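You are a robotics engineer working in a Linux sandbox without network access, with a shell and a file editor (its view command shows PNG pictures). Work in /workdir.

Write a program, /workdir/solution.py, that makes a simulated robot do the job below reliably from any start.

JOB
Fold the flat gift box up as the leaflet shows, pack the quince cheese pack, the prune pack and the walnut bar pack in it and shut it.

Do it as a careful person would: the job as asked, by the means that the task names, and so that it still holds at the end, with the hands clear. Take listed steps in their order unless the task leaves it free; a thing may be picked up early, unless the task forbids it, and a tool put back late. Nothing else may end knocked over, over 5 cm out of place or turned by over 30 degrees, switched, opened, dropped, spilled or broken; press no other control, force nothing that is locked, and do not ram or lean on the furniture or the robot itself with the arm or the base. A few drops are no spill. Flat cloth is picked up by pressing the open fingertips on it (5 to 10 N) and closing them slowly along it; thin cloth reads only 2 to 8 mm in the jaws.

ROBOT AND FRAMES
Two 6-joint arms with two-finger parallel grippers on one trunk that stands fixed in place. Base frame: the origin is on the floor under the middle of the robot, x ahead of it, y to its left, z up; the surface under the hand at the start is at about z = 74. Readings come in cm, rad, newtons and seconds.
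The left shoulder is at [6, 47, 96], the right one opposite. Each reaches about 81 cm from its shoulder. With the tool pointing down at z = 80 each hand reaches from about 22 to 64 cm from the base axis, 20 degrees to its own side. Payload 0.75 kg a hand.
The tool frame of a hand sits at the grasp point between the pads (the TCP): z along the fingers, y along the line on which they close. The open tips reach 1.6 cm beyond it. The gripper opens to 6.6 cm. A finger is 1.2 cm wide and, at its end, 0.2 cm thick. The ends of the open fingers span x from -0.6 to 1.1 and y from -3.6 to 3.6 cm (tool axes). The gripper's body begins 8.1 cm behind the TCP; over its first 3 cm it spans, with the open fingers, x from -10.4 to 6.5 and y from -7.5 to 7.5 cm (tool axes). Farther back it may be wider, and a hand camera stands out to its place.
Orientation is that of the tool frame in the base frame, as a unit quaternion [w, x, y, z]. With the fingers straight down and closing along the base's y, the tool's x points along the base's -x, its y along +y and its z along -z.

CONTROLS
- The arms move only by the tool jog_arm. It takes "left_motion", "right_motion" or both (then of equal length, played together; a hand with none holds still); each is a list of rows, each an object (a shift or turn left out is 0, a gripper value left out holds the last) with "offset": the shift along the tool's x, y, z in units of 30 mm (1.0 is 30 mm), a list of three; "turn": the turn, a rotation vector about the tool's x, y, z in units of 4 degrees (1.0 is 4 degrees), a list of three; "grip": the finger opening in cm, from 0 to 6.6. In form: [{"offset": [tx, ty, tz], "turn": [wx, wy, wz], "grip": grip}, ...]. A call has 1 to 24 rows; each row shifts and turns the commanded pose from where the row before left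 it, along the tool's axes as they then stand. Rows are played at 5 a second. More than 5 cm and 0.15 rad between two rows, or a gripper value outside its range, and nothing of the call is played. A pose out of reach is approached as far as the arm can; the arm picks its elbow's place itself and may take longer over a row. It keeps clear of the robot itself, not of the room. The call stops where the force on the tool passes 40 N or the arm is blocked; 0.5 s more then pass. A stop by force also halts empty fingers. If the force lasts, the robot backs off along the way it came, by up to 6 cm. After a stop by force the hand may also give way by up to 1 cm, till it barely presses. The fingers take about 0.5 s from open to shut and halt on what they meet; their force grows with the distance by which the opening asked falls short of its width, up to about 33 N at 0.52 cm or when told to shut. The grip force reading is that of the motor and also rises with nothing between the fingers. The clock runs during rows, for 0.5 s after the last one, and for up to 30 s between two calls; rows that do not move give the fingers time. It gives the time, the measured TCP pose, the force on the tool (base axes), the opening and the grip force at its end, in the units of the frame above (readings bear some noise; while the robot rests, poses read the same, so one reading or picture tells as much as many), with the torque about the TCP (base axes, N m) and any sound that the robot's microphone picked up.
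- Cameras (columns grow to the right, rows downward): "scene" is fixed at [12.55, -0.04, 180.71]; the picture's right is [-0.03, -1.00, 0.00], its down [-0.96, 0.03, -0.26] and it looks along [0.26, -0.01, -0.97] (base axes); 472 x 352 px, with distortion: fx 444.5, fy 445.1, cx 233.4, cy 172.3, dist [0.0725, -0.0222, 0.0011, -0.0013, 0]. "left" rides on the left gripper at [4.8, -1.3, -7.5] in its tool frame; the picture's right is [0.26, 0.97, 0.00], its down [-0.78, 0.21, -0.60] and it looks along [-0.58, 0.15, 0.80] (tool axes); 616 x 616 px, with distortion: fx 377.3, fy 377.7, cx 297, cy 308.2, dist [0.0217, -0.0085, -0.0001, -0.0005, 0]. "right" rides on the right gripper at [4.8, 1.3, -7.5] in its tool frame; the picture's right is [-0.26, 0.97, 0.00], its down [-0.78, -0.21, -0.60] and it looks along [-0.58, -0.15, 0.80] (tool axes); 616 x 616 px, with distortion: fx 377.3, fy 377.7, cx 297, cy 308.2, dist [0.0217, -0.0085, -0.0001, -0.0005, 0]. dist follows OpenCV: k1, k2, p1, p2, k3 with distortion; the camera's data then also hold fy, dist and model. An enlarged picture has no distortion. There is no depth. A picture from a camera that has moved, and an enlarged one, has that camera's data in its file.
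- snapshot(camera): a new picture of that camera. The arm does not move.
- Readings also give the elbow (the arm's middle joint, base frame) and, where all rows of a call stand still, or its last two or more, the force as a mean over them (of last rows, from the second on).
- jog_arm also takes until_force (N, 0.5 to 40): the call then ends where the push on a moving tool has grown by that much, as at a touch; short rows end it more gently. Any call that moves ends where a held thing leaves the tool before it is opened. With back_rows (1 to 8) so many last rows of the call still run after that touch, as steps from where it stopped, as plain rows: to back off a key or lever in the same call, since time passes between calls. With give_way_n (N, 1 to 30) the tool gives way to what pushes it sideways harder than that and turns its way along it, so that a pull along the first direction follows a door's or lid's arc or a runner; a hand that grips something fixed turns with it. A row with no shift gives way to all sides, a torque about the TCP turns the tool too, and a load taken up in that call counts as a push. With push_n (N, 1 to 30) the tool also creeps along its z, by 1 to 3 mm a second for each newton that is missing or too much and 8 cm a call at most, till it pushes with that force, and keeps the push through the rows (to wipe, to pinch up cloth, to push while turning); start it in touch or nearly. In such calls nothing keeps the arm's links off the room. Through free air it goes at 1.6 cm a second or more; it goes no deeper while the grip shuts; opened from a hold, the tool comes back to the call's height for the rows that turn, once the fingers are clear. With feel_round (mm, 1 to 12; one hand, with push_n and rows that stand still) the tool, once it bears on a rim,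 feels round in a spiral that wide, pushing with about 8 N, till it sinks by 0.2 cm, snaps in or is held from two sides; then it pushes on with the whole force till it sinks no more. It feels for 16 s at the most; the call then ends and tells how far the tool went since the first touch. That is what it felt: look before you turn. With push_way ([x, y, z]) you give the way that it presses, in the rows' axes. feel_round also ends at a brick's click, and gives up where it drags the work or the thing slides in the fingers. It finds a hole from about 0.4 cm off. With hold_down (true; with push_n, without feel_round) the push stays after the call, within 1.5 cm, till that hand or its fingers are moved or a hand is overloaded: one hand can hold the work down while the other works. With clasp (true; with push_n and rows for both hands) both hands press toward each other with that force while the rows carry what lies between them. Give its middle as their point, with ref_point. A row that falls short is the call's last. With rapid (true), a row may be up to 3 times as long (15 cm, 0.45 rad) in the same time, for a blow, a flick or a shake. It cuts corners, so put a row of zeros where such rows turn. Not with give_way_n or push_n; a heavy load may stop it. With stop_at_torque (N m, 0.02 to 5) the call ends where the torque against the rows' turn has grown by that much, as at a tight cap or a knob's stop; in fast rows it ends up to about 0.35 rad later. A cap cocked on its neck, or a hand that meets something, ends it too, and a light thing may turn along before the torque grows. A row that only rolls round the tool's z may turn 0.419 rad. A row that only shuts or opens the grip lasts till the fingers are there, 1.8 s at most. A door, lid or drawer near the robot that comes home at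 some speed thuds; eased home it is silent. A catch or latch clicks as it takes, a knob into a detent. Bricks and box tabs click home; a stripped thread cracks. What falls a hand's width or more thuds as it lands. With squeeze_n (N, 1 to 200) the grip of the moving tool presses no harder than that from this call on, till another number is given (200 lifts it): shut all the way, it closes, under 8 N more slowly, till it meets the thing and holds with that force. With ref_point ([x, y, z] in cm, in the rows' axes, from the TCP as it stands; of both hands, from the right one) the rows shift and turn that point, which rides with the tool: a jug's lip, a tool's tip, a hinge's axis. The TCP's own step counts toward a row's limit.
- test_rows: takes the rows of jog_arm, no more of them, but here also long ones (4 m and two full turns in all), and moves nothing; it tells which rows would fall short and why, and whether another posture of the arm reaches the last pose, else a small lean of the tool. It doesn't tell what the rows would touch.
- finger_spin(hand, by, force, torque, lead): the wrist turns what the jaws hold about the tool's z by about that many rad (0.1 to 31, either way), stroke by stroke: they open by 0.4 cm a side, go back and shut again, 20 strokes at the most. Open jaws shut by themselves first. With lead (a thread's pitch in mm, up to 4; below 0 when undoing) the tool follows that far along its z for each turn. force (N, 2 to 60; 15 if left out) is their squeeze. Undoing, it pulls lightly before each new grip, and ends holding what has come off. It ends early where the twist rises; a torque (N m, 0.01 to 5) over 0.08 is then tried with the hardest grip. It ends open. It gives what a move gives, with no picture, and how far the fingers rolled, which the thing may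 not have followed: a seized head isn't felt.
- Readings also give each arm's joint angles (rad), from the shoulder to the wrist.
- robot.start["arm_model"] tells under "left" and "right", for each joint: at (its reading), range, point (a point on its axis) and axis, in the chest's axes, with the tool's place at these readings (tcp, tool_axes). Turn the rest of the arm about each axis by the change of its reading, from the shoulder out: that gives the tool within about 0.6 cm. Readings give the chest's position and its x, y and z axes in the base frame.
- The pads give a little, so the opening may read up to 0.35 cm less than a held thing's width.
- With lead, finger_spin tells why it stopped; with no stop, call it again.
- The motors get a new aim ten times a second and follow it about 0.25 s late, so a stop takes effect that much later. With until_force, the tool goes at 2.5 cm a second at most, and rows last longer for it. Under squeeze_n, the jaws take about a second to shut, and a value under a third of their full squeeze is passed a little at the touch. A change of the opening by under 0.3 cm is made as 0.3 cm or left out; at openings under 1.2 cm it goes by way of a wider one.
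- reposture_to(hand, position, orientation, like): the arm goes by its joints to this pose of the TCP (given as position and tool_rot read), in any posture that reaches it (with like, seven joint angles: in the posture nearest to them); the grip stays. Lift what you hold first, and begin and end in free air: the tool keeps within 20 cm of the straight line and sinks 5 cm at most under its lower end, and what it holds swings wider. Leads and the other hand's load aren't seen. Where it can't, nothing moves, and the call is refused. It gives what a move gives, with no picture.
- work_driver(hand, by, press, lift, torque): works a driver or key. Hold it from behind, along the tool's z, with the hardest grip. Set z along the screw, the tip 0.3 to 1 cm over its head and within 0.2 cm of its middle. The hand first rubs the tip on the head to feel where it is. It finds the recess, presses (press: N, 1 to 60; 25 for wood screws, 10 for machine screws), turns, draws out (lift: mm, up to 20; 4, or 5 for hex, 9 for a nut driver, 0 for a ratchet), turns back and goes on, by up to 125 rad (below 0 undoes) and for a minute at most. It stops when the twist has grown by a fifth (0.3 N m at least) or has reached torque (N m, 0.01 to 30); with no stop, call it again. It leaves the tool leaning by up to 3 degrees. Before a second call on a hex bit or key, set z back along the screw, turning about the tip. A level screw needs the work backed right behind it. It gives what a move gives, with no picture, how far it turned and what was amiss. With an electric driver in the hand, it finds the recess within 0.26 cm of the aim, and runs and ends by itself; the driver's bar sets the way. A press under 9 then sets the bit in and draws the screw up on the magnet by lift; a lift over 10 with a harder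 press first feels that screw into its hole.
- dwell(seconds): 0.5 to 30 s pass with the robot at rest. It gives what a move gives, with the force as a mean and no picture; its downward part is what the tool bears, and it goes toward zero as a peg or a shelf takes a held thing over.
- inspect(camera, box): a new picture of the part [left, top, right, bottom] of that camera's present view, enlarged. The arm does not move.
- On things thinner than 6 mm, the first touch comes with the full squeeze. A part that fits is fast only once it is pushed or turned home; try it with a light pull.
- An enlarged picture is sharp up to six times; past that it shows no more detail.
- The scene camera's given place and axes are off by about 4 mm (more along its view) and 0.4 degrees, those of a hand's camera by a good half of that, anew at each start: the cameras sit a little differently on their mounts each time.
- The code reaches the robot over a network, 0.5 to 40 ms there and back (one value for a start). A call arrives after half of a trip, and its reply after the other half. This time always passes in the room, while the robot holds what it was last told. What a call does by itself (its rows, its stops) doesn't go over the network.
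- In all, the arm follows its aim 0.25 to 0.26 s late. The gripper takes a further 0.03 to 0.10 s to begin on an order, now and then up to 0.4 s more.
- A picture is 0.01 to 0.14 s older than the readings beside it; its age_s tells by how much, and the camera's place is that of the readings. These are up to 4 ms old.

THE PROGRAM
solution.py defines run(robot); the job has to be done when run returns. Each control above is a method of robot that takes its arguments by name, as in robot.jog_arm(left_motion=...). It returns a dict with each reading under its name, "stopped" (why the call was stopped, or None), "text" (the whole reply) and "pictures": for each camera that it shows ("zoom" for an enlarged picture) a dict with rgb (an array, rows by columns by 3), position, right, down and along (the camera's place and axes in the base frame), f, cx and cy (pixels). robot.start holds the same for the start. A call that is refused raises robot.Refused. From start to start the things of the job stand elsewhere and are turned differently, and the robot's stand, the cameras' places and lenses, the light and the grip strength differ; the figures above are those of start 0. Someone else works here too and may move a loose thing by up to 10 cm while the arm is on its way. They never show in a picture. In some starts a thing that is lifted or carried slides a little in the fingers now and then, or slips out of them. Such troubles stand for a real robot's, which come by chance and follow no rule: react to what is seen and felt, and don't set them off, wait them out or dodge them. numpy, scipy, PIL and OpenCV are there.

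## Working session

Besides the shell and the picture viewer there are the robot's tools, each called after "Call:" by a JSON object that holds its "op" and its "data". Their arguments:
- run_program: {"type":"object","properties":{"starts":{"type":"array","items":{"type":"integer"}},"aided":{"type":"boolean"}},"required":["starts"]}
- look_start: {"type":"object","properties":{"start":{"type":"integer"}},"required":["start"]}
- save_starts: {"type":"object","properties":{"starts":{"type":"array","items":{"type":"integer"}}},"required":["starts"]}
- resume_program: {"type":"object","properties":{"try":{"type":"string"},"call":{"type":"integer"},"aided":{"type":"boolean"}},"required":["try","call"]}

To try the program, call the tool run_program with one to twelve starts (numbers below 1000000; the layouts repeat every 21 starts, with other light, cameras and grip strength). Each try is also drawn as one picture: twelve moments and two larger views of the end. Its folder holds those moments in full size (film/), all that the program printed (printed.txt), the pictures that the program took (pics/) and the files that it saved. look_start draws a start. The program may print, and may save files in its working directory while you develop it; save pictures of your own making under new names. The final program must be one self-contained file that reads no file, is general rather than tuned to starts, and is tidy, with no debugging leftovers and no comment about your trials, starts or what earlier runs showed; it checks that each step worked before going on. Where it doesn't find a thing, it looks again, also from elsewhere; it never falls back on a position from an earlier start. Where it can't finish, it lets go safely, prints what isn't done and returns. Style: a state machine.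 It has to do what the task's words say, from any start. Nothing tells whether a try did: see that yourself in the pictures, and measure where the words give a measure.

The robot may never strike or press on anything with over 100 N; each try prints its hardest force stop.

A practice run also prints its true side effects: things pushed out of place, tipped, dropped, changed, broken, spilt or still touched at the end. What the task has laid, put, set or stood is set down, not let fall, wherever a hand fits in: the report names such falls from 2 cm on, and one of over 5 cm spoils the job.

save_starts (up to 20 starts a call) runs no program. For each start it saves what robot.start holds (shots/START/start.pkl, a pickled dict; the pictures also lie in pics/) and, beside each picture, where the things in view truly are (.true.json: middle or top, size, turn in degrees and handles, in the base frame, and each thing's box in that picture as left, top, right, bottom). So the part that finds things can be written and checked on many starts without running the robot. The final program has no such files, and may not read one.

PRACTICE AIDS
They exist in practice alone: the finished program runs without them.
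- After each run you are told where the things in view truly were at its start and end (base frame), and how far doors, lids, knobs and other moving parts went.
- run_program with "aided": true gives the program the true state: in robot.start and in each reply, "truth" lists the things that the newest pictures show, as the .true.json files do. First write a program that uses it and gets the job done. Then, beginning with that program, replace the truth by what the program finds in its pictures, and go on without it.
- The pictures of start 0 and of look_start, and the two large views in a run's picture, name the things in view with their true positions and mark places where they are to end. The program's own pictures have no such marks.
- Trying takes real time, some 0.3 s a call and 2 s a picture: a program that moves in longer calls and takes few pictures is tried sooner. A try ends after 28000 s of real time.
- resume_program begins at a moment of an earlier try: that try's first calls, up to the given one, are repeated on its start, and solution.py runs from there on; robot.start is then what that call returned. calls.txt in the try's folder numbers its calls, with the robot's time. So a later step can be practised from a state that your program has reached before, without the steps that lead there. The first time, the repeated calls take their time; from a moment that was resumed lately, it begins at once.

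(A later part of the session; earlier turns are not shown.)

```bash
cd /workdir/dev; cat see.py
```

```text
HINGES = [n for n in PANELS if n != 'base']
SLOTS = [[(s * 2.9, -8.69), (s * 6.55, -8.69), (s * 6.55, -8.22), (s * 2.9, -8.22)][::-s] for s in (1, -1)]
def inside(poly, x, y):
    poly = np.asarray(poly); ax, ay = poly[:, 0, None], poly[:, 1, None]
    bx, by = np.roll(ax, -1, 0), np.roll(ay, -1, 0)
    cross = ((ay > y) != (by > y)) & (x < (bx - ax) * (y - ay) / (by - ay + 1e-12) + ax)
    return cross.sum(0) % 2 == 1
def rim_samples(gap=0.45):
    """Points along the panels' edges: panel, place, outward normal, and whether a crease runs there."""
    rows = []
    for k, (name, (_, _, _, poly)) in enumerate(PANELS.items()):
        for loop in [poly] + (SLOTS if name == 'base' else []):
            for a, b in zip(loop, loop[1:] + loop[:1]):
                a, b = np.array(a), np.array(b); L = np.linalg.norm(b - a)
                n = np.array([b[1] - a[1], a[0] - b[0]]) / L
                m = max(1, int(L / gap))
                if L > 0.6: rows += [(k, *(a + (b - a) * (i + .5) / m), *n) for i in range(m)]
    rows = np.array(rows); k = rows[:, 0].astype(int); P, N = rows[:, 1:3], rows[:, 3:5]
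    other = np.full(len(k), -1)
    for j, (_, _, _, poly) in enumerate(PANELS.values()):
        other[inside(poly, *(P + N * 0.06).T) & (k != j)] = j
    other[(k == 0) & (np.abs(P[:, 0]) < 7) & (np.abs(P[:, 1]) < 9)] = -1
    return k, P, N, other
RIM = rim_samples()
class Box:
    def __init__(self, x, y, yaw, z=74.15):
        self.p = np.array([x, y, z], float); self.R = Rz(yaw); self.ang = {n: 0.0 for n in HINGES}
    def copy(self):
        b = Box(0, 0, 0); b.p, b.R, b.ang = self.p.copy(), self.R.copy(), dict(self.ang); return b
    def bent(self, folds):
        box = self.copy()
        box.ang.update(folds)
        return box
    @property
    def yaw(self): return math.atan2(self.R[1, 0], self.R[0, 0])
    def frames(self):
        f = panel_frames(self.ang)
        return np.array([self.R @ f[n][0] for n in PANELS]), np.array([self.p + self.R @ f[n][1] for n in PANELS])
    def point(self, name, x, y, z=0.0):
        R, t = panel_frames(self.ang)[name]
        return self.p + self.R @ (R @ [x, y, z] + t)
class View:
    """A picture with its camera's place (p, R), which the estimate keeps up to date."""
    def __init__(self, pic, cam, q=None, tool=None):
        self.pic, self.cam, self.q, self.tool = pic, cam, q, tool
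        self.screens = np.zeros((0, 4))
        self.R0 = Rot.from_matrix(np.column_stack([pic['right'], pic['down'], pic['along']])).as_matrix(); self.p0 = np.array(pic['position'], float)
        self.p, self.R = self.p0, self.R0
        self.h, self.w = pic['rgb'].shape[:2]
        self.balance(0.0)
    def balance(self, cast):
        """Takes a colour cast out of the picture."""
        self.rgb = (self.pic['rgb'].astype(np.float32) + 6) * np.exp([-cast / 2, 0, cast / 2]).astype(np.float32)
        rgb = cv2.GaussianBlur(self.rgb, (0, 0), 0.8)
        self.warm, self.light = np.log(rgb[..., 0] / rgb[..., 2]), np.log(rgb[..., 0] + rgb[..., 1])
    def place(self): return self.p, self.R
    def project(self, P):
        C = (np.atleast_2d(P) - self.p) @ self.R; pic = self.pic
        z = np.maximum(C[:, 2], 0.5); x, y = C[:, 0] / z, C[:, 1] / z
        if 'dist' in pic:
            k1, k2, p1, p2, k3 = pic['dist']; r2 = np.minimum(x * x + y * y, 2.0); k = 1 + r2 * (k1 + r2 * (k2 + r2 * k3))
            x, y = x * k + 2 * p1 * x * y + p2 * (r2 + 2 * x * x), y * k + p1 * (r2 + 2 * y * y) + 2 * p2 * x * y
        return np.column_stack([pic['f'] * x + pic['cx'], pic.get('fy', pic['f']) * y + pic['cy']])
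    def rays(self, u):
        pic = self.pic; u = np.atleast_2d(np.asarray(u, float))
        K = np.array([[pic['f'], 0, pic['cx']], [0, pic.get('fy', pic['f']), pic['cy']], [0, 0, 1]])
        xy = cv2.undistortPoints(u[:, None, :], K, np.array(pic.get('dist', np.zeros(5)), float))[:, 0]
        return np.column_stack([xy, np.ones(len(xy))]) @ self.place()[1].T
    def on_plane(self, u, z):
        p = self.place()[0]; d = self.rays(u)
        return p + d * ((z - p[2]) / d[:, 2])[:, None]
    def screened(self, W):
        d, c = W - self.p, self.screens[:, :3] - self.p
        far = np.linalg.norm(d, axis=1)[:, None]
        along = d / far @ c.T; t = np.clip(along, 0, far)
        return ((c * c).sum(1) - 2 * t * along + t * t < self.screens[:, 3] ** 2).any(1)
    def sample(self, img, u):
        u = u.astype(np.float32)
        return cv2.remap(img, u[..., 0], u[..., 1], cv2.INTER_LINEAR, borderMode=cv2.BORDER_REPLICATE)
def ray_hits(Rs, ts, eye, P):
    """For each panel, the fraction of the way from eye to P at which the ray passes through it (inf if it doesn't)."""
    out = np.full((len(Rs), len(P)), np.inf)
    for j, (_, _, _, poly) in enumerate(PANELS.values()):
        o = (eye - ts[j]) @ Rs[j]; d = (P - eye) @ Rs[j]
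        s = -o[2] / np.where(np.abs(d[:, 2]) < 1e-9, 1e-9, d[:, 2])
        ok = (s > 0) & inside(poly, o[0] + s * d[:, 0], o[1] + s * d[:, 1])
        out[j, ok] = s[ok]
    return out
def visible_rim(box, view):
    """The rim points in sight: panel, place in it, picture point, picture normal, and whether card lies behind."""
    k, P, N, other = RIM; Rs, ts = box.frames(); eye, cam = view.place()
    L = np.column_stack([P, np.zeros(len(P))]); W = np.einsum('nij,nj->ni', Rs[k], L) + ts[k]
    out = np.einsum('nij,nj->ni', Rs[k][:, :, :2], N); up = Rs[k][:, :, 2]; along = np.cross(up, out)
    side = np.cross(along, W - eye); side /= np.linalg.norm(side, axis=1)[:, None]
    side *= np.sign((side * out).sum(1))[:, None]
    L[:, 2] = np.sign((side * up).sum(1)) * CARD / 2; W = W + up * L[:, 2:]
    u = view.project(W); n = view.project(W + side * 0.05) - u; t = view.project(W + along * 0.05) - u
    t /= np.linalg.norm(t, axis=1)[:, None] + 1e-9; t = np.column_stack([t[:, 1], -t[:, 0]]); n = t * np.sign((t * n).sum(1))[:, None]
    ok = ((W - eye) @ cam[:, 2] > 3) & (u > 4).all(1) & (u[:, 0] < view.w - 5) & (u[:, 1] < view.h - 5)
    depth = np.linalg.norm(W - eye, axis=1); ok &= ~view.screened(W)
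    hits = ray_hits(Rs, ts, eye, W + side * 0.1); hits[k, np.arange(len(k))] = np.inf
    ok &= ~((hits.min(0) - 1) * depth < -0.25)
    backed = np.isfinite(ray_hits(Rs, ts, eye, W + side * 0.2)).any(0) | np.isfinite(ray_hits(Rs, ts, eye, W + side * 0.6)).any(0)
    bent = np.abs((Rs[k][:, :, 2] * Rs[other][:, :, 2]).sum(1)) < 0.8
    ok &= (other < 0) | (bent & (~backed | (other > k)))
    ok &= ~(backed & (np.abs(hits.min(0) - 1) * depth < 0.5) & (other < 0) & (np.abs(up[:, 2]) > 0.95))
    return k[ok], L[ok], u[ok], n[ok], backed[ok]
def find_edges(view, u, n, backed, reach):
    """Seeks the card's edge along each normal; gives the offset in pixels and a weight."""
    s = np.arange(-reach - 3, reach + 4, 1.0); line = u[:, None, :] + n[:, None, :] * s[None, :, None]
    warm, light = view.sample(view.warm, line), view.sample(view.light, line)
    mid = slice(3, -3); near = np.exp(-0.5 * (s[mid] / (0.8 * reach + 1)) ** 2)
    drop = warm[:, 2:-4] - warm[:, 4:-2]
    clear = (warm[:, :-6] > 0.1) & (warm[:, 6:] < -0.1) & (warm[:, :-6] - warm[:, 6:] > 0.45)
    step = np.abs(light[:, 2:-4] - light[:, 4:-2])
    both = (warm[:, :-6] > 0.25) & (warm[:, 6:] > 0.25) & (step > 0.04)
    raw = np.where(backed[:, None], step, drop)
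    score = np.where(backed[:, None], np.minimum(step, 0.3) * both, drop * clear) * near
    score *= (line[:, mid] > 2).all(2) & (line[:, mid, 0] < view.w - 3) & (line[:, mid, 1] < view.h - 3)
    score[:, 1:-1] *= (raw[:, 1:-1] >= raw[:, :-2]) & (raw[:, 1:-1] >= raw[:, 2:]); score[:, [0, -1]] = 0
    i = np.clip(score.argmax(1), 1, score.shape[1] - 2); r = np.arange(len(u))
    a, b, c = raw[r, i - 1], raw[r, i], raw[r, i + 1]
    off = s[mid][i] + np.clip(0.5 * (a - c) / np.minimum(a - 2 * b + c, -1e-6), -0.5, 0.5)
    return off, (score[r, i] > 0) * np.where(backed, 0.4, 1.0)
PLACE, ANGLES, SCENE = slice(0, 3), slice(3, 17), slice(17, 23)
OFFSET = {'left': slice(23, 29), 'right': slice(41, 47)}
MOUNT = {'left': slice(29, 35), 'right': slice(47, 53)}
LOCAL = {'left': slice(35, 41), 'right': slice(53, 59)}
LOCAL_SD = np.repeat([0.08, 0.003], 3)
BELOW = {n: [k for k, m in enumerate(PANELS) if n in (m, PANELS[m][0], PANELS[m][0] and PANELS[PANELS[m][0]][0], PANELS[m][0] and PANELS[PANELS[m][0]][0] and PANELS[PANELS[PANELS[m][0]][0]][0])] for n in HINGES}
class Estimate:
    """The box's place and folds, with the errors of the arms' readings and of the cameras' places: mean x, covariance C."""
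    tilt = 0.0
    def __init__(self, table=74.0):
        self.x = np.zeros(59); sd = np.zeros(59); self.table = table
        sd[PLACE] = 3, 3, 0.1; sd[ANGLES] = 0.2; sd[SCENE] = 0.4, 0.4, 0.6, 0.007, 0.007, 0.007
        for h in OFFSET:
            sd[OFFSET[h]] = 0.012, 0.006, 0.008, 0.055, 0.03, 0.06; sd[MOUNT[h]] = np.repeat([0.2, 0.004], 3); sd[LOCAL[h]] = LOCAL_SD
        self.C = np.diag(sd ** 2); self.seen_at = {}
    def box(self, x=None):
        x = self.x if x is None else x
        b = Box(*x[PLACE], self.table + CARD / 2); b.ang = dict(zip(HINGES, x[ANGLES]), tilt=self.tilt); return b
    def index(self, name): return 3 + HINGES.index(name)
    def reset(self, i, value, sd):
        if value is not None: self.x[i] = value
        self.C[i, :] = self.C[:, i] = 0; self.C[i, i] = sd ** 2
    def expect(self, sd=5.0, **angles):
        for name, a in angles.items(): self.reset(self.index(name), a, sd)
    def loosen(self, cm, deg):
        self.C[PLACE, PLACE] += np.diag([cm, cm, math.radians(deg)]) ** 2
    def sd(self, name): return math.sqrt(self.C[self.index(name), self.index(name)])
    def kept(self, h, q):
        if h not in self.seen_at: return 0.0
        return math.exp(-np.sum(((q - self.seen_at[h]) / [0.3, 0.3, 0.5, 0.7, 0.7, 1.0]) ** 2))
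    def true_pose(self, h, q, x=None, kept=None):
        x = self.x if x is None else x; e = x[LOCAL[h]] * (self.kept(h, q) if kept is None else kept)
        p, R = fk(h, q + x[OFFSET[h]])
        return p + e[:3], rotv(e[3:]) @ R
    def camera(self, view, x):
        if view.cam == 'scene': return view.p0 + x[SCENE][:3], rotv(x[SCENE][3:]) @ view.R0
        p, R = self.true_pose(view.cam, view.q, x, 1.0); m = x[MOUNT[view.cam]]; p0, R0 = view.tool
        return p + R @ (R0.T @ (view.p0 - p0) + m[:3]), R @ rotv(m[3:]) @ R0.T @ view.R0
    def admit(self, view):
        h = view.cam
        if h != 'scene':
            k = self.kept(h, view.q); s = LOCAL[h]; self.seen_at[h] = view.q
            self.x[s] *= k; self.C[s, :] *= k; self.C[:, s] *= k; self.C[s, s] += np.diag(LOCAL_SD ** 2) * (1 - k * k + 0.01)
        view.p, view.R = self.camera(view, self.x)
        return view
    def slopes(self, view, x, box, k, W, n):
        """How far each rim point W of panel k moves along its picture normal n for each unknown."""
        u = view.project(W)
        g = np.column_stack([((view.project(W + 0.01 * e) - u) * n).sum(1) / 0.01 for e in np.eye(3)])
        J = np.zeros((len(W), len(x))); J[:, :2] = g[:, :2]; J[:, 2] = np.cross(W - box.p, g)[:, 2]
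        Rs, ts = box.frames()
        for j, name in enumerate(HINGES):
            _, pt, ax, _ = PANELS[name]; m = np.isin(k, BELOW[name])
            J[m, 3 + j] = np.cross(W[m] - Rs[j + 1] @ [*pt, 0] - ts[j + 1], g[m]) @ (Rs[j + 1] @ [*ax, 0]) * math.pi / 180
        G = -np.column_stack([g, np.cross(W - view.p, g)])
        h = view.cam
        for i in np.r_[SCENE] if h == 'scene' else np.r_[OFFSET[h], MOUNT[h], LOCAL[h]]:
            y = x.copy(); y[i] += 1e-4; p, R = self.camera(view, y)
            J[:, i] = G @ np.r_[p - view.p, logR(R @ view.R.T)] / 1e-4
        return J
    def scan(self, views, x, ranges):
        """The angles of these folds, each within its range, at which most of the rim beyond them lies on edges in the pictures."""
        beyond = [k for name in ranges for k in BELOW[name]]
        def score(angles):
            box, total = self.box(x).bent(angles), 0.0
            for view in views:
                k, _, u, n, backed = visible_rim(box, view)
                m = np.isin(k, beyond)
                if m.any():
                    off, weight = find_edges(view, u[m], n[m], backed[m], 7)
                    total += (weight * np.exp(-(off / 4.5) ** 2) - 0.15 * (1 - 0.6 * backed[m])).sum()
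            return total
        steps = [np.arange(low, high + 1, 3.0 * len(ranges)) for low, high in ranges.values()]
        return max((dict(zip(ranges, angles)) for angles in itertools.product(*steps)), key=score) if ranges else {}
    def fit(self, views, reaches=(20, 12, 8, 5, 4, 3), x=None, skip=()):
        """Fits everything to the card's edges in these views; gives mean, covariance and the share of the rim that matched."""
        x = (self.x if x is None else x).copy(); info = np.linalg.inv(self.C)
        for reach in reaches:
            box = self.box(x); found = []
            for w in views:
                w.p, w.R = self.camera(w, x)
                k, L, u, n, backed = visible_rim(box, w)
                keep = ~np.isin(k, skip); k, L, u, n, backed = k[keep], L[keep], u[keep], n[keep], backed[keep]
                if len(k) == 0: continue
                r = max(3, int(reach * (0.5 if w.cam == 'scene' and 'dist' in w.pic else 1)))
                off, wt = find_edges(w, u, n, backed, r)
                found.append((w, k, L, u + n * off[:, None], n, wt * (~backed | (reach <= 12)), backed, r))
            for inner in range(3):
                box = self.box(x); Rs, ts = box.frames(); H = info.copy(); g = info @ (self.x - x); good = total = 0
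                for w, k, L, target, n, wt, backed, r in found:
                    w.p, w.R = self.camera(w, x); W = np.einsum('nij,nj->ni', Rs[k], L) + ts[k]
                    miss = ((w.project(W) - target) * n).sum(1); J = self.slopes(w, x, box, k, W, n)
                    weight = wt / (1 + (miss / max(1.0, r / (2 + 2 * inner))) ** 2) ** 2 / (3 * max(1, r / 6)) ** 2
                    H += J.T @ (J * weight[:, None]); g -= J.T @ (weight * miss); w.match = (k, target, miss, wt, backed)
                    good += (wt * (np.abs(miss) < 1.5)).sum(); total += (1 - 0.6 * backed).sum()
                x += np.linalg.solve(H, g)
        for w in views: w.p, w.R = self.camera(w, x)
        C = np.linalg.inv(H)
        return x, (C + C.T) / 2, good / max(total, 1), good


CELL, SHUT_SIZE = 0.5, (17.6, 18.6, 5.3)
MAP_LOW, MAP_SHAPE = np.array([5.0, -70.0]), (160, 290)


def plan_points(z):
    """The cells of the table's map as points at this height; rows run along x, columns along y."""
    i, j = np.indices(MAP_SHAPE)
    return np.column_stack([MAP_LOW[0] + CELL * i.ravel(), MAP_LOW[1] + CELL * j.ravel(), np.full(i.size, z)])


def plan_view(view, z):
    """The picture's warmth on the table's map, and which cells are in sight."""
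    P = plan_points(z)
    u = view.project(P)
    seen = (u > 1).all(1) & (u < [view.w - 2, view.h - 2]).all(1) & ~view.screened(P) & ((P - view.p) @ view.R[:, 2] > 3)
    return view.sample(view.warm, u.reshape(*MAP_SHAPE, 2)), seen.reshape(MAP_SHAPE)


def colour_casts(view, z):
    """How much warmer than usual the blue table looks: one value, or none if too little of it shows."""
    warm, seen = plan_view(view, z)
    x, y, _ = plan_points(z).T.reshape(3, *MAP_SHAPE)
    table = warm[seen & (warm < 0.03) & (x > 28) & (x < 58) & (np.abs(y) < 44)]
    return [float(np.percentile(table, 40)) + 0.28] if len(table) > 400 else []


def find_box(view, box, turns):
    """The place (x, y, yaw) at which the box's outline best parts card from table, and how well it does, up to 1."""
    warm, seen = plan_view(view, box.p[2])
    card = ((warm > 0.18) * 1.0 - (warm < -0.1)) * seen
    half, best = 84, (-1e9, None)
    padded = np.pad(card.astype(np.float32), half)
    for turn in turns:
        turned = box.copy()
        turned.R = Rz(box.yaw + math.radians(turn))
        shape = np.zeros((2 * half + 1,) * 2, np.uint8)
        for R, t, panel in zip(*turned.frames(), PANELS.values()):
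            P = np.array([t + R @ [*c, 0] for c in panel[3]])
            P = view.p + (P - view.p) * ((box.p[2] - view.p[2]) / (P[:, 2] - view.p[2]))[:, None]
            cv2.fillPoly(shape, [np.round(((P - box.p)[:, 1::-1] / CELL + half) * 16).astype(np.int32)], 1, shift=4)
        kernel = np.ones((7, 7), np.uint8)
        weights = 0.15 * shape + (shape - cv2.erode(shape, kernel)) - (cv2.dilate(shape, kernel) - shape).astype(float)
        score = cv2.matchTemplate(padded, weights.astype(np.float32), cv2.TM_CCORR) / np.abs(weights).sum()
        i, j = np.unravel_index(score.argmax(), score.shape)
        best = max(best, (score[i, j], (*(MAP_LOW + CELL * np.array([i, j])), turned.yaw)))
    return best[1], best[0]


def stray_card(view, box, table):
    """The area of the table, in square centimetres, that card hides just beyond the outline of a shut box."""
    warm, seen = plan_view(view, box.p[2])
    outlines = []
    for margin in (0.7, 5.0):
        P = box.p + (CUBE * (np.array(SHUT_SIZE) + [2 * margin, 2 * margin, margin])) @ box.R.T
        P = view.p + (P - view.p) * ((box.p[2] - view.p[2]) / (P[:, 2] - view.p[2]))[:, None]
        hull = cv2.convexHull(np.round((P[:, :2] - MAP_LOW)[:, ::-1] / CELL * 16).astype(np.int32))
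        outlines.append(cv2.fillConvexPoly(np.zeros(MAP_SHAPE, np.uint8), hull, 1, shift=4) > 0)
    return ((warm > 0.3) & seen & table & outlines[1] & ~outlines[0]).sum() * CELL ** 2


LEAFLET, LEAFLET_LEAN = (42.0, 33.0), 0.33


def find_leaflet(view, z):
    """The ends of the leaflet's foot, the right one first, and how well its pale margin stands out, up to 1."""
    logs = np.log(cv2.GaussianBlur(view.rgb, (0, 0), 0.6))
    half, height = LEAFLET[0] / 2, np.linspace(1.5, 16, 8)
    rim = np.array([(u, 0, 0, 1) for u in np.linspace(1 - half, half - 1, 24)] + [(s * half, v, -s, 0) for s in (1, -1) for v in height])

    def scores(places, gap):
        x, y, yaw = places.T[:, :, None]
        colours = []
        for u, v in ((rim[:, :2] + rim[:, 2:] * gap).T, (rim[:, :2] - rim[:, 2:] * gap).T):
            back = v * math.sin(LEAFLET_LEAN)
            P = np.stack(np.broadcast_arrays(x + back * np.cos(yaw) - u * np.sin(yaw), y + back * np.sin(yaw) + u * np.cos(yaw),
                                             z + v * math.cos(LEAFLET_LEAN)), -1)
            pixels = view.project(P.reshape(-1, 3)).reshape(len(places), -1, 2)
            colours.append(view.sample(logs, pixels))
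        paper, beyond = colours
        pale = np.abs(paper[..., 0] - paper[..., 2] - 0.08) < 0.24
        step = np.minimum(paper[..., 0] - beyond[..., 0], 2.5 * (paper[..., 2] - beyond[..., 2]) + 0.1)
        return (np.clip(step / 0.4, 0, 1) * pale).mean(1)

    grid = np.array(list(itertools.product(np.arange(40, 78, 1.2), np.arange(-24, 37, 2.0), np.radians(range(-36, 37, 4)))))
    near = np.array(list(itertools.product(np.arange(-2, 2.1, 0.4), np.arange(-3, 3.1, 0.6), np.radians(range(-4, 5)))))
    near = near + grid[scores(grid, 1.5).argmax()]
    fine = scores(near, 0.9) + scores(near, 1.5)
    x, y, yaw = near[fine.argmax()]
    return [np.array([x - s * half * math.sin(yaw), y + s * half * math.cos(yaw)]) for s in (-1, 1)], fine.max() / 2


def find_table(view, z):
    """The cells of the map that lie on the table, and the x of its near edge."""
    warm, seen = plan_view(view, z)
    blue = cv2.morphologyEx(((warm < -0.16) & seen).astype(np.uint8), cv2.MORPH_OPEN, np.ones((3, 3), np.uint8))
    top = cv2.fillConvexPoly(np.zeros_like(blue), cv2.convexHull(cv2.findNonZero(blue)), 1) > 0
    first = blue.argmax(0)[blue.any(0)]
    return top, MAP_LOW[0] + CELL * np.percentile(first, 20)


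PACKS = {'quince': (7.0, 4.5, 2.2), 'prune': (8.5, 4.8, 2.2), 'walnut': (8.0, 4.0, 2.0)}
CUBE = np.array(list(itertools.product((-0.5, 0.5), (-0.5, 0.5), (0, 1))))


class Pack:
    """A pack whose size is its length, its width and its height as it lies."""

    def __init__(self, name, x, y, yaw, floor, size=None):
        self.name, self.p, self.yaw = name, np.array([x, y, floor], float), yaw
        self.size = np.array(PACKS[name] if size is None else size)

    def corners(self, margin=0.0):
        return self.p + (CUBE * (self.size + [2 * margin, 2 * margin, 0])) @ Rz(self.yaw).T

    def balls(self):
        spots = np.array([[u, v, 0.5] for u in (-0.33, 0, 0.33) for v in (-0.22, 0.22)]) * self.size
        return np.column_stack([self.p + spots @ Rz(self.yaw).T, np.full(6, 2.0)])

    def covers(self, P, margin=0.0):
        return (np.abs((P - self.p) @ Rz(self.yaw))[:, :2] < self.size[:2] / 2 + margin).all(1)

    def crowds(self, other, margin):
        """Whether one of two packs lies on the other, or where a finger comes down beside it."""
        def claim(pack):
            outline = np.array([[u, v, 0] for u in np.linspace(-0.5, 0.5, 7) for v in (-0.5, 0, 0.5)]) * pack.size
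            fingers = np.array([[u, s * (pack.size[1] / 2 + v), 0] for u in (-1.5, 1.5) for v in (1.0, 2.0) for s in (1, -1)])
            return pack.p + np.vstack([outline, fingers]) @ Rz(pack.yaw).T
        return self.covers(claim(other), margin).any() or other.covers(claim(self), margin).any()


def pack_tint(name, rgb):
    """1 or more where a pixel has the pack's colour, 0 on the table, the lit card and the labels."""
    r, g, b = np.moveaxis(np.log(cv2.GaussianBlur(rgb, (0, 0), 0.6)), -1, 0)
    warm, green = r - b, g - (r + b) / 2
    tints = {'quince': (warm - 0.62) / 0.35 * (green > -0.06), 'prune': -green / 0.28 * (warm < 0.3), 'walnut': (green - 0.22 * np.maximum(warm, 0)) / 0.24}
    return np.maximum(tints[name], 0)


def find_pack(view, name, floor_at, allowed):
    """The pack whose outline best fits its colour in the allowed part of the map, and the share of the outline that fits."""
    tint = pack_tint(name, view.rgb)
    P = plan_points(floor_at(None) + 1.8)
    u = view.project(P)
    seen = (u > 1).all(1) & (u < [view.w - 2, view.h - 2]).all(1) & allowed(P)
    mapped = view.sample(tint, u.reshape(*MAP_SHAPE, 2)) * seen.reshape(MAP_SHAPE)
    strongest = np.sort(mapped, None)[-int(5 / CELL ** 2)]
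    tinted = tint > max(0.45, 0.7 * strongest - 0.4)
    mapped = np.pad(np.minimum(mapped / max(1, strongest), 1), 16).astype(np.float32)
    cells = np.column_stack([*(np.indices((33, 33)).reshape(2, -1) - 16) * CELL, np.zeros(33 * 33)])
    best = (0.12, None)
    for yaw in np.radians(range(0, 180, 12)):
        core, body, near, far = (Pack(name, 0, 0, yaw, 0).covers(cells, m) for m in (-1.1, 0.1, 1.0, 2.5))
        ring, around = body & ~core, far & ~near
        score = cv2.matchTemplate(mapped, (ring / ring.sum() - 1.5 * around / around.sum()).reshape(33, 33).astype(np.float32), cv2.TM_CCORR)
        if score.max() > best[0]:
            best = score.max(), (*(MAP_LOW + CELL * np.array(np.unravel_index(score.argmax(), score.shape))), yaw)
    if best[1] is None:
        return None, 0.0
    rough = Pack(name, *best[1], floor_at(best[1][:2]))
    level = rough.p[2] + 1.5
    points = view.on_plane(np.argwhere(tinted)[:, ::-1], level)
    count, labels = cv2.connectedComponents(tinted.astype(np.uint8))
    labels = labels[tinted]
    sizes = np.bincount(labels[rough.covers(points, 0.5)], minlength=count)
    points = points[(sizes[labels] > 0.1 * sizes.max()) & rough.covers(points, 3.0)]
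    if len(points) < 10:
        return None, 0.0
    ways = np.array([[*polar(a), 0] for a in range(0, 360, 12)])
    fits = []
    for size in (rough.size, rough.size[[0, 2, 1]]):
        def misses(v):
            C = Pack(name, *v[:3], rough.p[2], size).corners() - view.p
            outline = view.p + C * ((level - view.p[2]) / C[:, 2:])
            return np.r_[(points @ ways.T).max(0) - (outline @ ways.T).max(0) - v[3], 2 * (v[3] + 0.1)]
        fit = least_squares(misses, [*rough.p[:2], rough.yaw, -0.1], loss='cauchy', f_scale=0.15)
        fits.append((np.mean(np.abs(fit.fun) < 0.3) - 0.15 * len(fits), Pack(name, *fit.x[:3], rough.p[2], size)))
    return max(fits, key=lambda f: f[0])[::-1]
```

```bash
cd /workdir/dev; cat plan.py arms.py
```

```text
HANDS = ('left', 'right')
OTHER = {'left': 'right', 'right': 'left'}
TABLE, TIP = 74.0, 1.6
UP = np.array([0.0, 0.0, 1.0])
PLATE_EDGE, PLATE_Z = 17.3, (84.0, 88.0)
HAND_BALLS = np.array([[0, -5.4, -9, 2.9], [0, -1.8, -9, 2.9], [0, 1.8, -9, 2.9], [0, 5.4, -9, 2.9], [5, 0, -8.3, 2.0],
                       [-8.3, 0, -11.3, 2.9], [-4, 0, -11.5, 2.2], [0, 0, -13, 3.0], [0, 0, -17, 3.3], [0, 0, -20, 3.7]])
FINGER_BALLS = np.array([[0, 0.25, 0.9, 0.6], [0, 0.55, -0.8, 1.15], [0, 1.0, -3.0, 1.8], [0, 1.5, -5.6, 2.4]])
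FINGERS = 2 * len(FINGER_BALLS)
RADII = np.r_[FINGER_BALLS[:, 3], FINGER_BALLS[:, 3], HAND_BALLS[:, 3], 4.2, 4.2, [3.6] * 5]
STAY = np.eye(3)[None], np.zeros((1, 3))


class Aim:
    """A pose of the TCP, the opening, the force that the point `at` (tool axes) is to exert there, and the folds by then."""
    folds = {}

    def __init__(self, p, R, grip=None, force=(0, 0, 0), at=(0, 0, TIP)):
        self.p, self.R, self.grip = np.array(p, float), R, grip
        self.force, self.at = np.array(force, float), np.array(at, float)

    def moved(self, shift, grip=None, force=(0, 0, 0)):
        return Aim(self.p + shift, self.R, self.grip if grip is None else grip, force, self.at)


def finger_edges(grip, sides=(1, -1)):
    """Points along the long edges of the tapering fingers, in tool axes."""
    u = np.arange(0, 6.5, 0.1)
    return np.vstack([np.column_stack([a * (0.6 + 0.3 * u), s * (grip / 2 + t * (0.2 + 0.4 * u)), TIP - u])
                      for s in sides for a in (1, -1) for t in (0, 1)])


def hand_balls(grip):
    """Balls (x, y, z, radius) that cover the fingers and then the hand, in tool axes."""
    finger = FINGER_BALLS + [0, grip / 2, 0, 0]
    return np.vstack([finger, finger * [1, -1, 1, 1], HAND_BALLS])


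def placed_balls(p, R, elbow, local):
    """The balls of the hand and then of the forearm, for one pose or an array of them."""
    wrist = (p - R[..., 2] * WRIST)[..., None, :]
    forearm = wrist + np.linspace(0.15, 1, 7)[:, None] * (elbow[..., None, :] - wrist)
    centres = np.concatenate([p[..., None, :] + local[..., :3] @ R.swapaxes(-1, -2), forearm], -2)
    return np.concatenate([centres, np.broadcast_to(RADII[:, None], (*centres.shape[:-1], 1))], -1)


def arm_balls(h, q, grip):
    p, R, _, pts = fk(h, q, True)
    return placed_balls(p, R, pts[2], hand_balls(grip))


def silhouette(h, q, grip):
    """Balls that cover the whole arm."""
    pts = fk(h, q, True)[3]
    return np.vstack([arm_balls(h, q, grip)] + [[*(pts[1] + t * (pts[2] - pts[1])), 4.5] for t in np.linspace(0, 1, 7)])


def gap(a, b):
    return np.min(np.linalg.norm(a[:, None, :3] - b[None, :, :3], axis=2) - a[:, None, 3] - b[None, :, 3])


def plate_gap(balls):
    out = np.maximum(balls[..., 0:3:2] - [PLATE_EDGE, PLATE_Z[1]], 0)
    out[..., 1] += np.maximum(PLATE_Z[0] - balls[..., 2], 0)
    return np.min(np.linalg.norm(out, axis=-1) - balls[..., 3], -1)


def box_gap(balls, box):
    """How far the balls stay from the panels, each taken as the rectangle round it."""
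    Rs, ts = box.frames()
    local = np.einsum('pbi,pij->pbj', balls[None, :, :3] - ts[:, None], Rs)
    out = np.maximum(np.maximum(PANEL_LOW[:, None] - local, local - PANEL_HIGH[:, None]), 0)
    return np.min(np.linalg.norm(out, axis=2) - balls[:, 3])


PANEL_LOW = np.array([[*np.min(p[3], 0), -CARD / 2] for p in PANELS.values()])
PANEL_HIGH = np.array([[*np.max(p[3], 0), CARD / 2] for p in PANELS.values()])


class Room:
    """What stands round the work: the robot's own plate, the table and the leaflet."""

    def __init__(self):
        self.near_edge = PLATE_EDGE
        self.foot, self.top = None, None
        self.least_y = 2.0

    def leaflet_gap(self, balls):
        if self.foot is None:
            return 99.0
        a, b = self.foot
        along = unit(b - a)
        s, d, z = (balls[..., :2] - a) @ along, (balls[..., :2] - a) @ [along[1], -along[0]], balls[..., 2] - TABLE
        front = z * math.sin(LEAFLET_LEAN) - d * math.cos(LEAFLET_LEAN)
        return np.min(np.max([front, -s, s - LEAFLET[0], z - LEAFLET[1]], 0) - balls[..., 3], -1)

    def box_gap(self, corners):
        """How well a box stands: clear of the leaflet and the robot, with its base on the table."""
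        points = np.concatenate([corners, 0 * corners[..., :1]], -1)
        return np.minimum(np.minimum(self.leaflet_gap(points), plate_gap(points)), corners[..., :4, 0].min(-1) - self.near_edge + 2.5)

    def on_table(self, points):
        i, j = np.clip(np.round((points[:, :2] - MAP_LOW) / CELL).astype(int), 0, np.array(MAP_SHAPE) - 1).T
        return self.top[i, j].all()

    def open_top(self):
        """The cells of the table's map that the leaflet cannot hide."""
        a, b = self.foot
        along = unit(b - a)
        return self.top & ((plan_points(TABLE)[:, :2] - a) @ [along[1], -along[0]] < -1.5).reshape(MAP_SHAPE)

    def places(self):
        """Places (x, y, yaw) to which the box may be slid."""
        return np.array(list(itertools.product(np.arange(30.0, 46), np.arange(self.least_y, 11, 2.0), np.radians(range(-10, 11, 5)))))

    def gap(self, balls):
        table = np.min(balls[..., FINGERS:, 2] - balls[..., FINGERS:, 3], -1) - TABLE
        return np.minimum(np.minimum(plate_gap(balls) + 0.3, table), self.leaflet_gap(balls) - 0.3)


def ease(q):
    """How far postures are from the ends of the arm's reach and of its joints, weighed like centimetres."""
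    stretch = np.sqrt(UPPER ** 2 + FORE ** 2 + 2 * UPPER * FORE * np.cos(q[..., 2] - UPPER_BEND))
    joints = np.minimum(q - LIMITS[:, 0], LIMITS[:, 1] - q).min(-1)
    return np.min([59.6 - stretch, 12 * (joints - 0.08), 10 * (q[..., 4] - 0.25)], 0)


def moved_by(moves, points):
    """These points after each of the moves, which are a turn and a shift."""
    return np.asarray(points) @ moves[0].swapaxes(1, 2) + moves[1][:, None]


def swept(h, aims, room, box=None, moves=STAY):
    """The least room that a hand has at these aims after each move of the work, and the balls that it fills after the first."""
    P, R = moved_by(moves, [a.p for a in aims]), moves[0][:, None] @ np.array([a.R for a in aims])
    q, elbows, beyond = postures(h, P, R)
    balls = placed_balls(P, R, elbows, np.array([hand_balls(6.6 if a.grip is None else a.grip) for a in aims]))
    least = np.minimum(ease(np.unwrap(q, axis=1)) - 3 * beyond, room.gap(balls)).min(1)
    for a, filled in zip(aims, balls[0]):
        if box is not None and a.folds is not None:
            least = np.minimum(least, box_gap(filled[FINGERS:], box.bent(a.folds)) + 1.2)
    return least, np.vstack(balls[0])
STIFF = np.array([80.0, 165.0, 130.0, 22.0, 35.0, 18.0])
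SLACK = np.array([0.006, 0.012, 0.006, 0.006, 0.003, 0.007])
SAG = np.array([0, 0.042, 0.031, 0.03, 0.06, 0])
DOWN = tool([0, 0, -1], [0, 1, 0])
SIDE = {'left': 1, 'right': -1}


class Setback(Exception):
    """A step did not go as planned."""


class Arms:
    """Moves the soft arms to true poses: allows for their sag, friction and reading errors, and for wanted forces."""

    def __init__(self, robot):
        self.robot, self.last = robot, robot.start
        self.est, self.room, self.clicks = Estimate(), Room(), 0
        self.sent, self.aim, self.q, self.carrying = {}, {}, {}, False
        self.rests = {h: (33, 36 * SIDE[h], 102) for h in HANDS}
        self.slack = {h: np.zeros(6) for h in HANDS}
        self.bias = {h: np.zeros(6) for h in HANDS}
        for h in HANDS:
            self.adopt(h)

    def call(self, control, **args):
        try:
            reply = getattr(self.robot, control)(**args)
        except self.robot.Refused as refusal:
            for h in HANDS:
                self.adopt(h, keep_command=True)
            raise Setback(str(refusal)) from None
        if 'left_position' in reply:
            self.last = reply
        self.clicks += str(reply.get('heard')).count('click')
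        return reply

    def read(self, h):
        return np.array(self.last[h + '_position'], float), qmat(self.last[h + '_tool_rot'])

    def read_joints(self, h):
        q = np.delete(np.array(self.last[h + '_joint angles'], float), 2)
        exact = ik(h, *self.read(h), q)
        return q if exact is None else exact

    def opening(self, h):
        return self.last[h + '_gripper_width']

    def posture(self, h):
        return self.read_joints(h) + self.est.x[OFFSET[h]]

    def pose(self, h):
        return fk(h, self.posture(h))

    def balls(self, h):
        return arm_balls(h, self.posture(h), self.opening(h))

    def miss(self, h):
        (p, R), a = self.pose(h), self.aim[h]
        return p - a.p + (R - a.R) @ a.at

    def adopt(self, h, keep_command=False):
        self.q[h], self.aim[h] = self.posture(h), Aim(*self.pose(h))
        if not keep_command:
            self.sent[h] = self.read(h)
        self.slack[h][:] = 0

    def reposture(self, h, p, R):
        self.call('reposture_to', hand=h, position=[float(v) for v in p], orientation=matq(R))
        self.adopt(h)
        self.sent[h] = (np.array(p, float), R)

    def command(self, h, a):
        """The pose to be sent so that the hand comes to the aim."""
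        q = ik(h, a.p, a.R, self.q[h])
        if q is None or (q < LIMITS[:, 0]).any() or (q > LIMITS[:, 1]).any():
            raise Setback('a pose is out of reach')
        self.bias[h] *= math.exp(-np.abs(q - self.q[h]).max() / 0.6)
        self.slack[h] = np.clip(self.slack[h] + 3 * (q - self.q[h]), -SLACK, SLACK)
        self.q[h] = q
        _, _, axes, pts = fk(h, q, True)
        torque = np.cross(axes, a.p + a.R @ a.at - pts) @ a.force / 100
        sag = SAG * (np.cross(axes, a.p - a.R[:, 2] * 10 - pts) @ [0, 0, -0.01])
        return fk(h, q - self.est.x[OFFSET[h]] + self.slack[h] + self.bias[h] - sag + torque / STIFF)

    def play(self, aims, **options):
        """Sends both hands through their lists of aims, a row or more for each; card may slip on the way."""
        rows, poses, origin = {h: [] for h in aims}, {h: [self.sent[h]] for h in aims}, []
        for i in range(max(len(v) for v in aims.values())):
            steps = {}
            for h, seq in aims.items():
                a = seq[min(i, len(seq) - 1)]
                (p, R), (p2, R2) = poses[h][-1], self.command(h, a)
                steps[h] = p, R, p2 - p, logR(R.T @ R2), a.grip
            n = max(math.ceil(max(np.linalg.norm(d) / 4.5, np.linalg.norm(w) / 0.14, 1)) for _, _, d, w, _ in steps.values())
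            origin += [i] * n
            for h, (p, R, d, w, grip) in steps.items():
                for j in range(1, n + 1):
                    row = {'offset': (poses[h][-1][1].T @ d / n / 3).tolist(), 'turn': (np.degrees(w) / n / 4).tolist()}
                    rows[h].append(row if grip is None else dict(row, grip=float(grip)))
                    poses[h].append((p + d * j / n, R @ rotv(w * j / n)))
        self.aim.update({h: seq[-1] for h, seq in aims.items()})
        for k in range(0, len(origin), 24):
            reply = self.call('jog_arm', **{h + '_motion': v[k:k + 24] for h, v in rows.items()}, **options)
            short = [line for line in reply['text'].splitlines() if 'out of reach' in line]
            why = reply['stopped'] or ' '.join(short)
            row = re.search(r'row (\d+)', why)
            played = min(k + (int(row[1]) if row else 24), len(origin))
            self.sent.update({h: v[played] for h, v in poses.items()})
            if not why:
                continue
            rest = {h: aims[h][min(origin[played - 1], len(aims[h]) - 1):] if h in aims else [self.aim[h]] for h in HANDS}
            for h in HANDS:
                self.adopt(h, keep_command=not reply['stopped'] and h + ' hand' not in why)
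            if 'left the tool' not in why or self.carrying:
                raise Setback(why)
            return self.play(rest, **options)

    @staticmethod
    def between(a, way, step=2.5, turn=5.5):
        """Aims in short steps from a through the way, each leg straight for its point `at`."""
        out = []
        for b in way:
            w, start, end = logR(a.R.T @ b.R), a.p + a.R @ b.at, b.p + b.R @ b.at
            n = math.ceil(max(1, np.linalg.norm(end - start) / step, math.degrees(np.linalg.norm(w)) / turn,
                              np.linalg.norm(b.force - a.force) / 6) - 1e-6)
            for t in np.arange(1, n + 1) / n:
                R = a.R @ rotv(w * t)
                grip = b.grip if None in (a.grip, b.grip) else a.grip + (b.grip - a.grip) * t
                out.append(Aim(start + (end - start) * t - R @ b.at, R, grip, a.force + (b.force - a.force) * t, b.at))
            a = b
        return out

    def go(self, ways, step=2.5, turn=5.5, **options):
        self.play({h: self.between(self.aim[h], way, step, turn) for h, way in ways.items()}, **options)

    def settle(self, h, tolerance=0.15):
        """Corrects what the hand still misses of its aim, in free air."""
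        for _ in range(2):
            if np.linalg.norm(self.miss(h)) < tolerance:
                return
            d = self.q[h] - self.posture(h)
            self.bias[h] += 0.6 * d
            self.slack[h] = np.clip(self.slack[h] + d * (np.abs(d) > 0.0015), -SLACK, SLACK)
            self.play({h: [self.aim[h]]})

    def dwell(self, seconds):
        self.call('dwell', seconds=seconds)

    def home(self, h):
        return Aim(self.rests[h], DOWN, 6.6)

    def route(self, h, stops, grip):
        """Aims along straight lines in joint space through these postures."""
        out, a = [], self.q[h]
        for b in stops:
            n = int(np.max(np.abs(b - a) / [0.055, 0.055, 0.07, 0.12, 0.12, 0.135])) + 1
            out += [Aim(*fk(h, a + (b - a) * (i + 1) / n), grip) for i in range(n)]
            a = b
        return out

    def raised(self, h, a, height):
        """The posture of an aim lifted to this height, drawn toward the shoulder as far as reach demands."""
        q = ik(h, a.p, a.R)
        inward = unit((MIRROR[h] @ SHOULDER - a.p) * [1, 1, 0])
        for d in range(0, 20, 2):
            up = ik(h, a.p + UP * max(0, height - a.p[2]) + inward * d, a.R, q)
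            if up is not None and ease(up) > 0.5:
                return up
        return q

    def travel(self, h, goal):
        """Takes a hand through free air to an aim, by the shortest of several ways that has room."""
        end = ik(h, goal.p, goal.R)
        if end is None:
            raise Setback('a pose is out of reach')
        here, home = Aim(*fk(h, self.q[h])), ik(h, self.home(h).p, DOWN)
        ways = [[end]]
        for height in (86, 92, 100):
            a, b = self.raised(h, here, height), self.raised(h, goal, height)
            ways += [[a, end], [b, end], [a, b, end], [a, np.r_[home[:5], a[5]], np.r_[home[:5], b[5]], b, end]]
        other, box, best = self.balls(OTHER[h]), self.est.box(), None
        grip = self.opening(h) if goal.grip is None else goal.grip
        for stops in ways:
            aims = self.route(h, stops, goal.grip)
            rooms, q = [], self.q[h]
            for a in [here] + aims:
                q = ik(h, a.p, a.R, q)
                balls = arm_balls(h, q, grip)
                rooms.append(min(2.0, self.room.gap(balls), gap(balls, other), box_gap(balls, box), balls[:FINGERS, 2].min() - TABLE - 3))
            k = np.arange(len(rooms))
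            wanted = np.minimum(2.0, np.minimum(rooms[0] + 0.3 * k, rooms[-1] + 0.3 * k[::-1]))
            cost = len(aims) + 100 * max(0, np.max(wanted - rooms) - 0.3)
            if best is None or cost < best[0]:
                best = cost, aims
            if cost == len(aims):
                break
        self.play({h: best[1][:-1] + [goal]})
```

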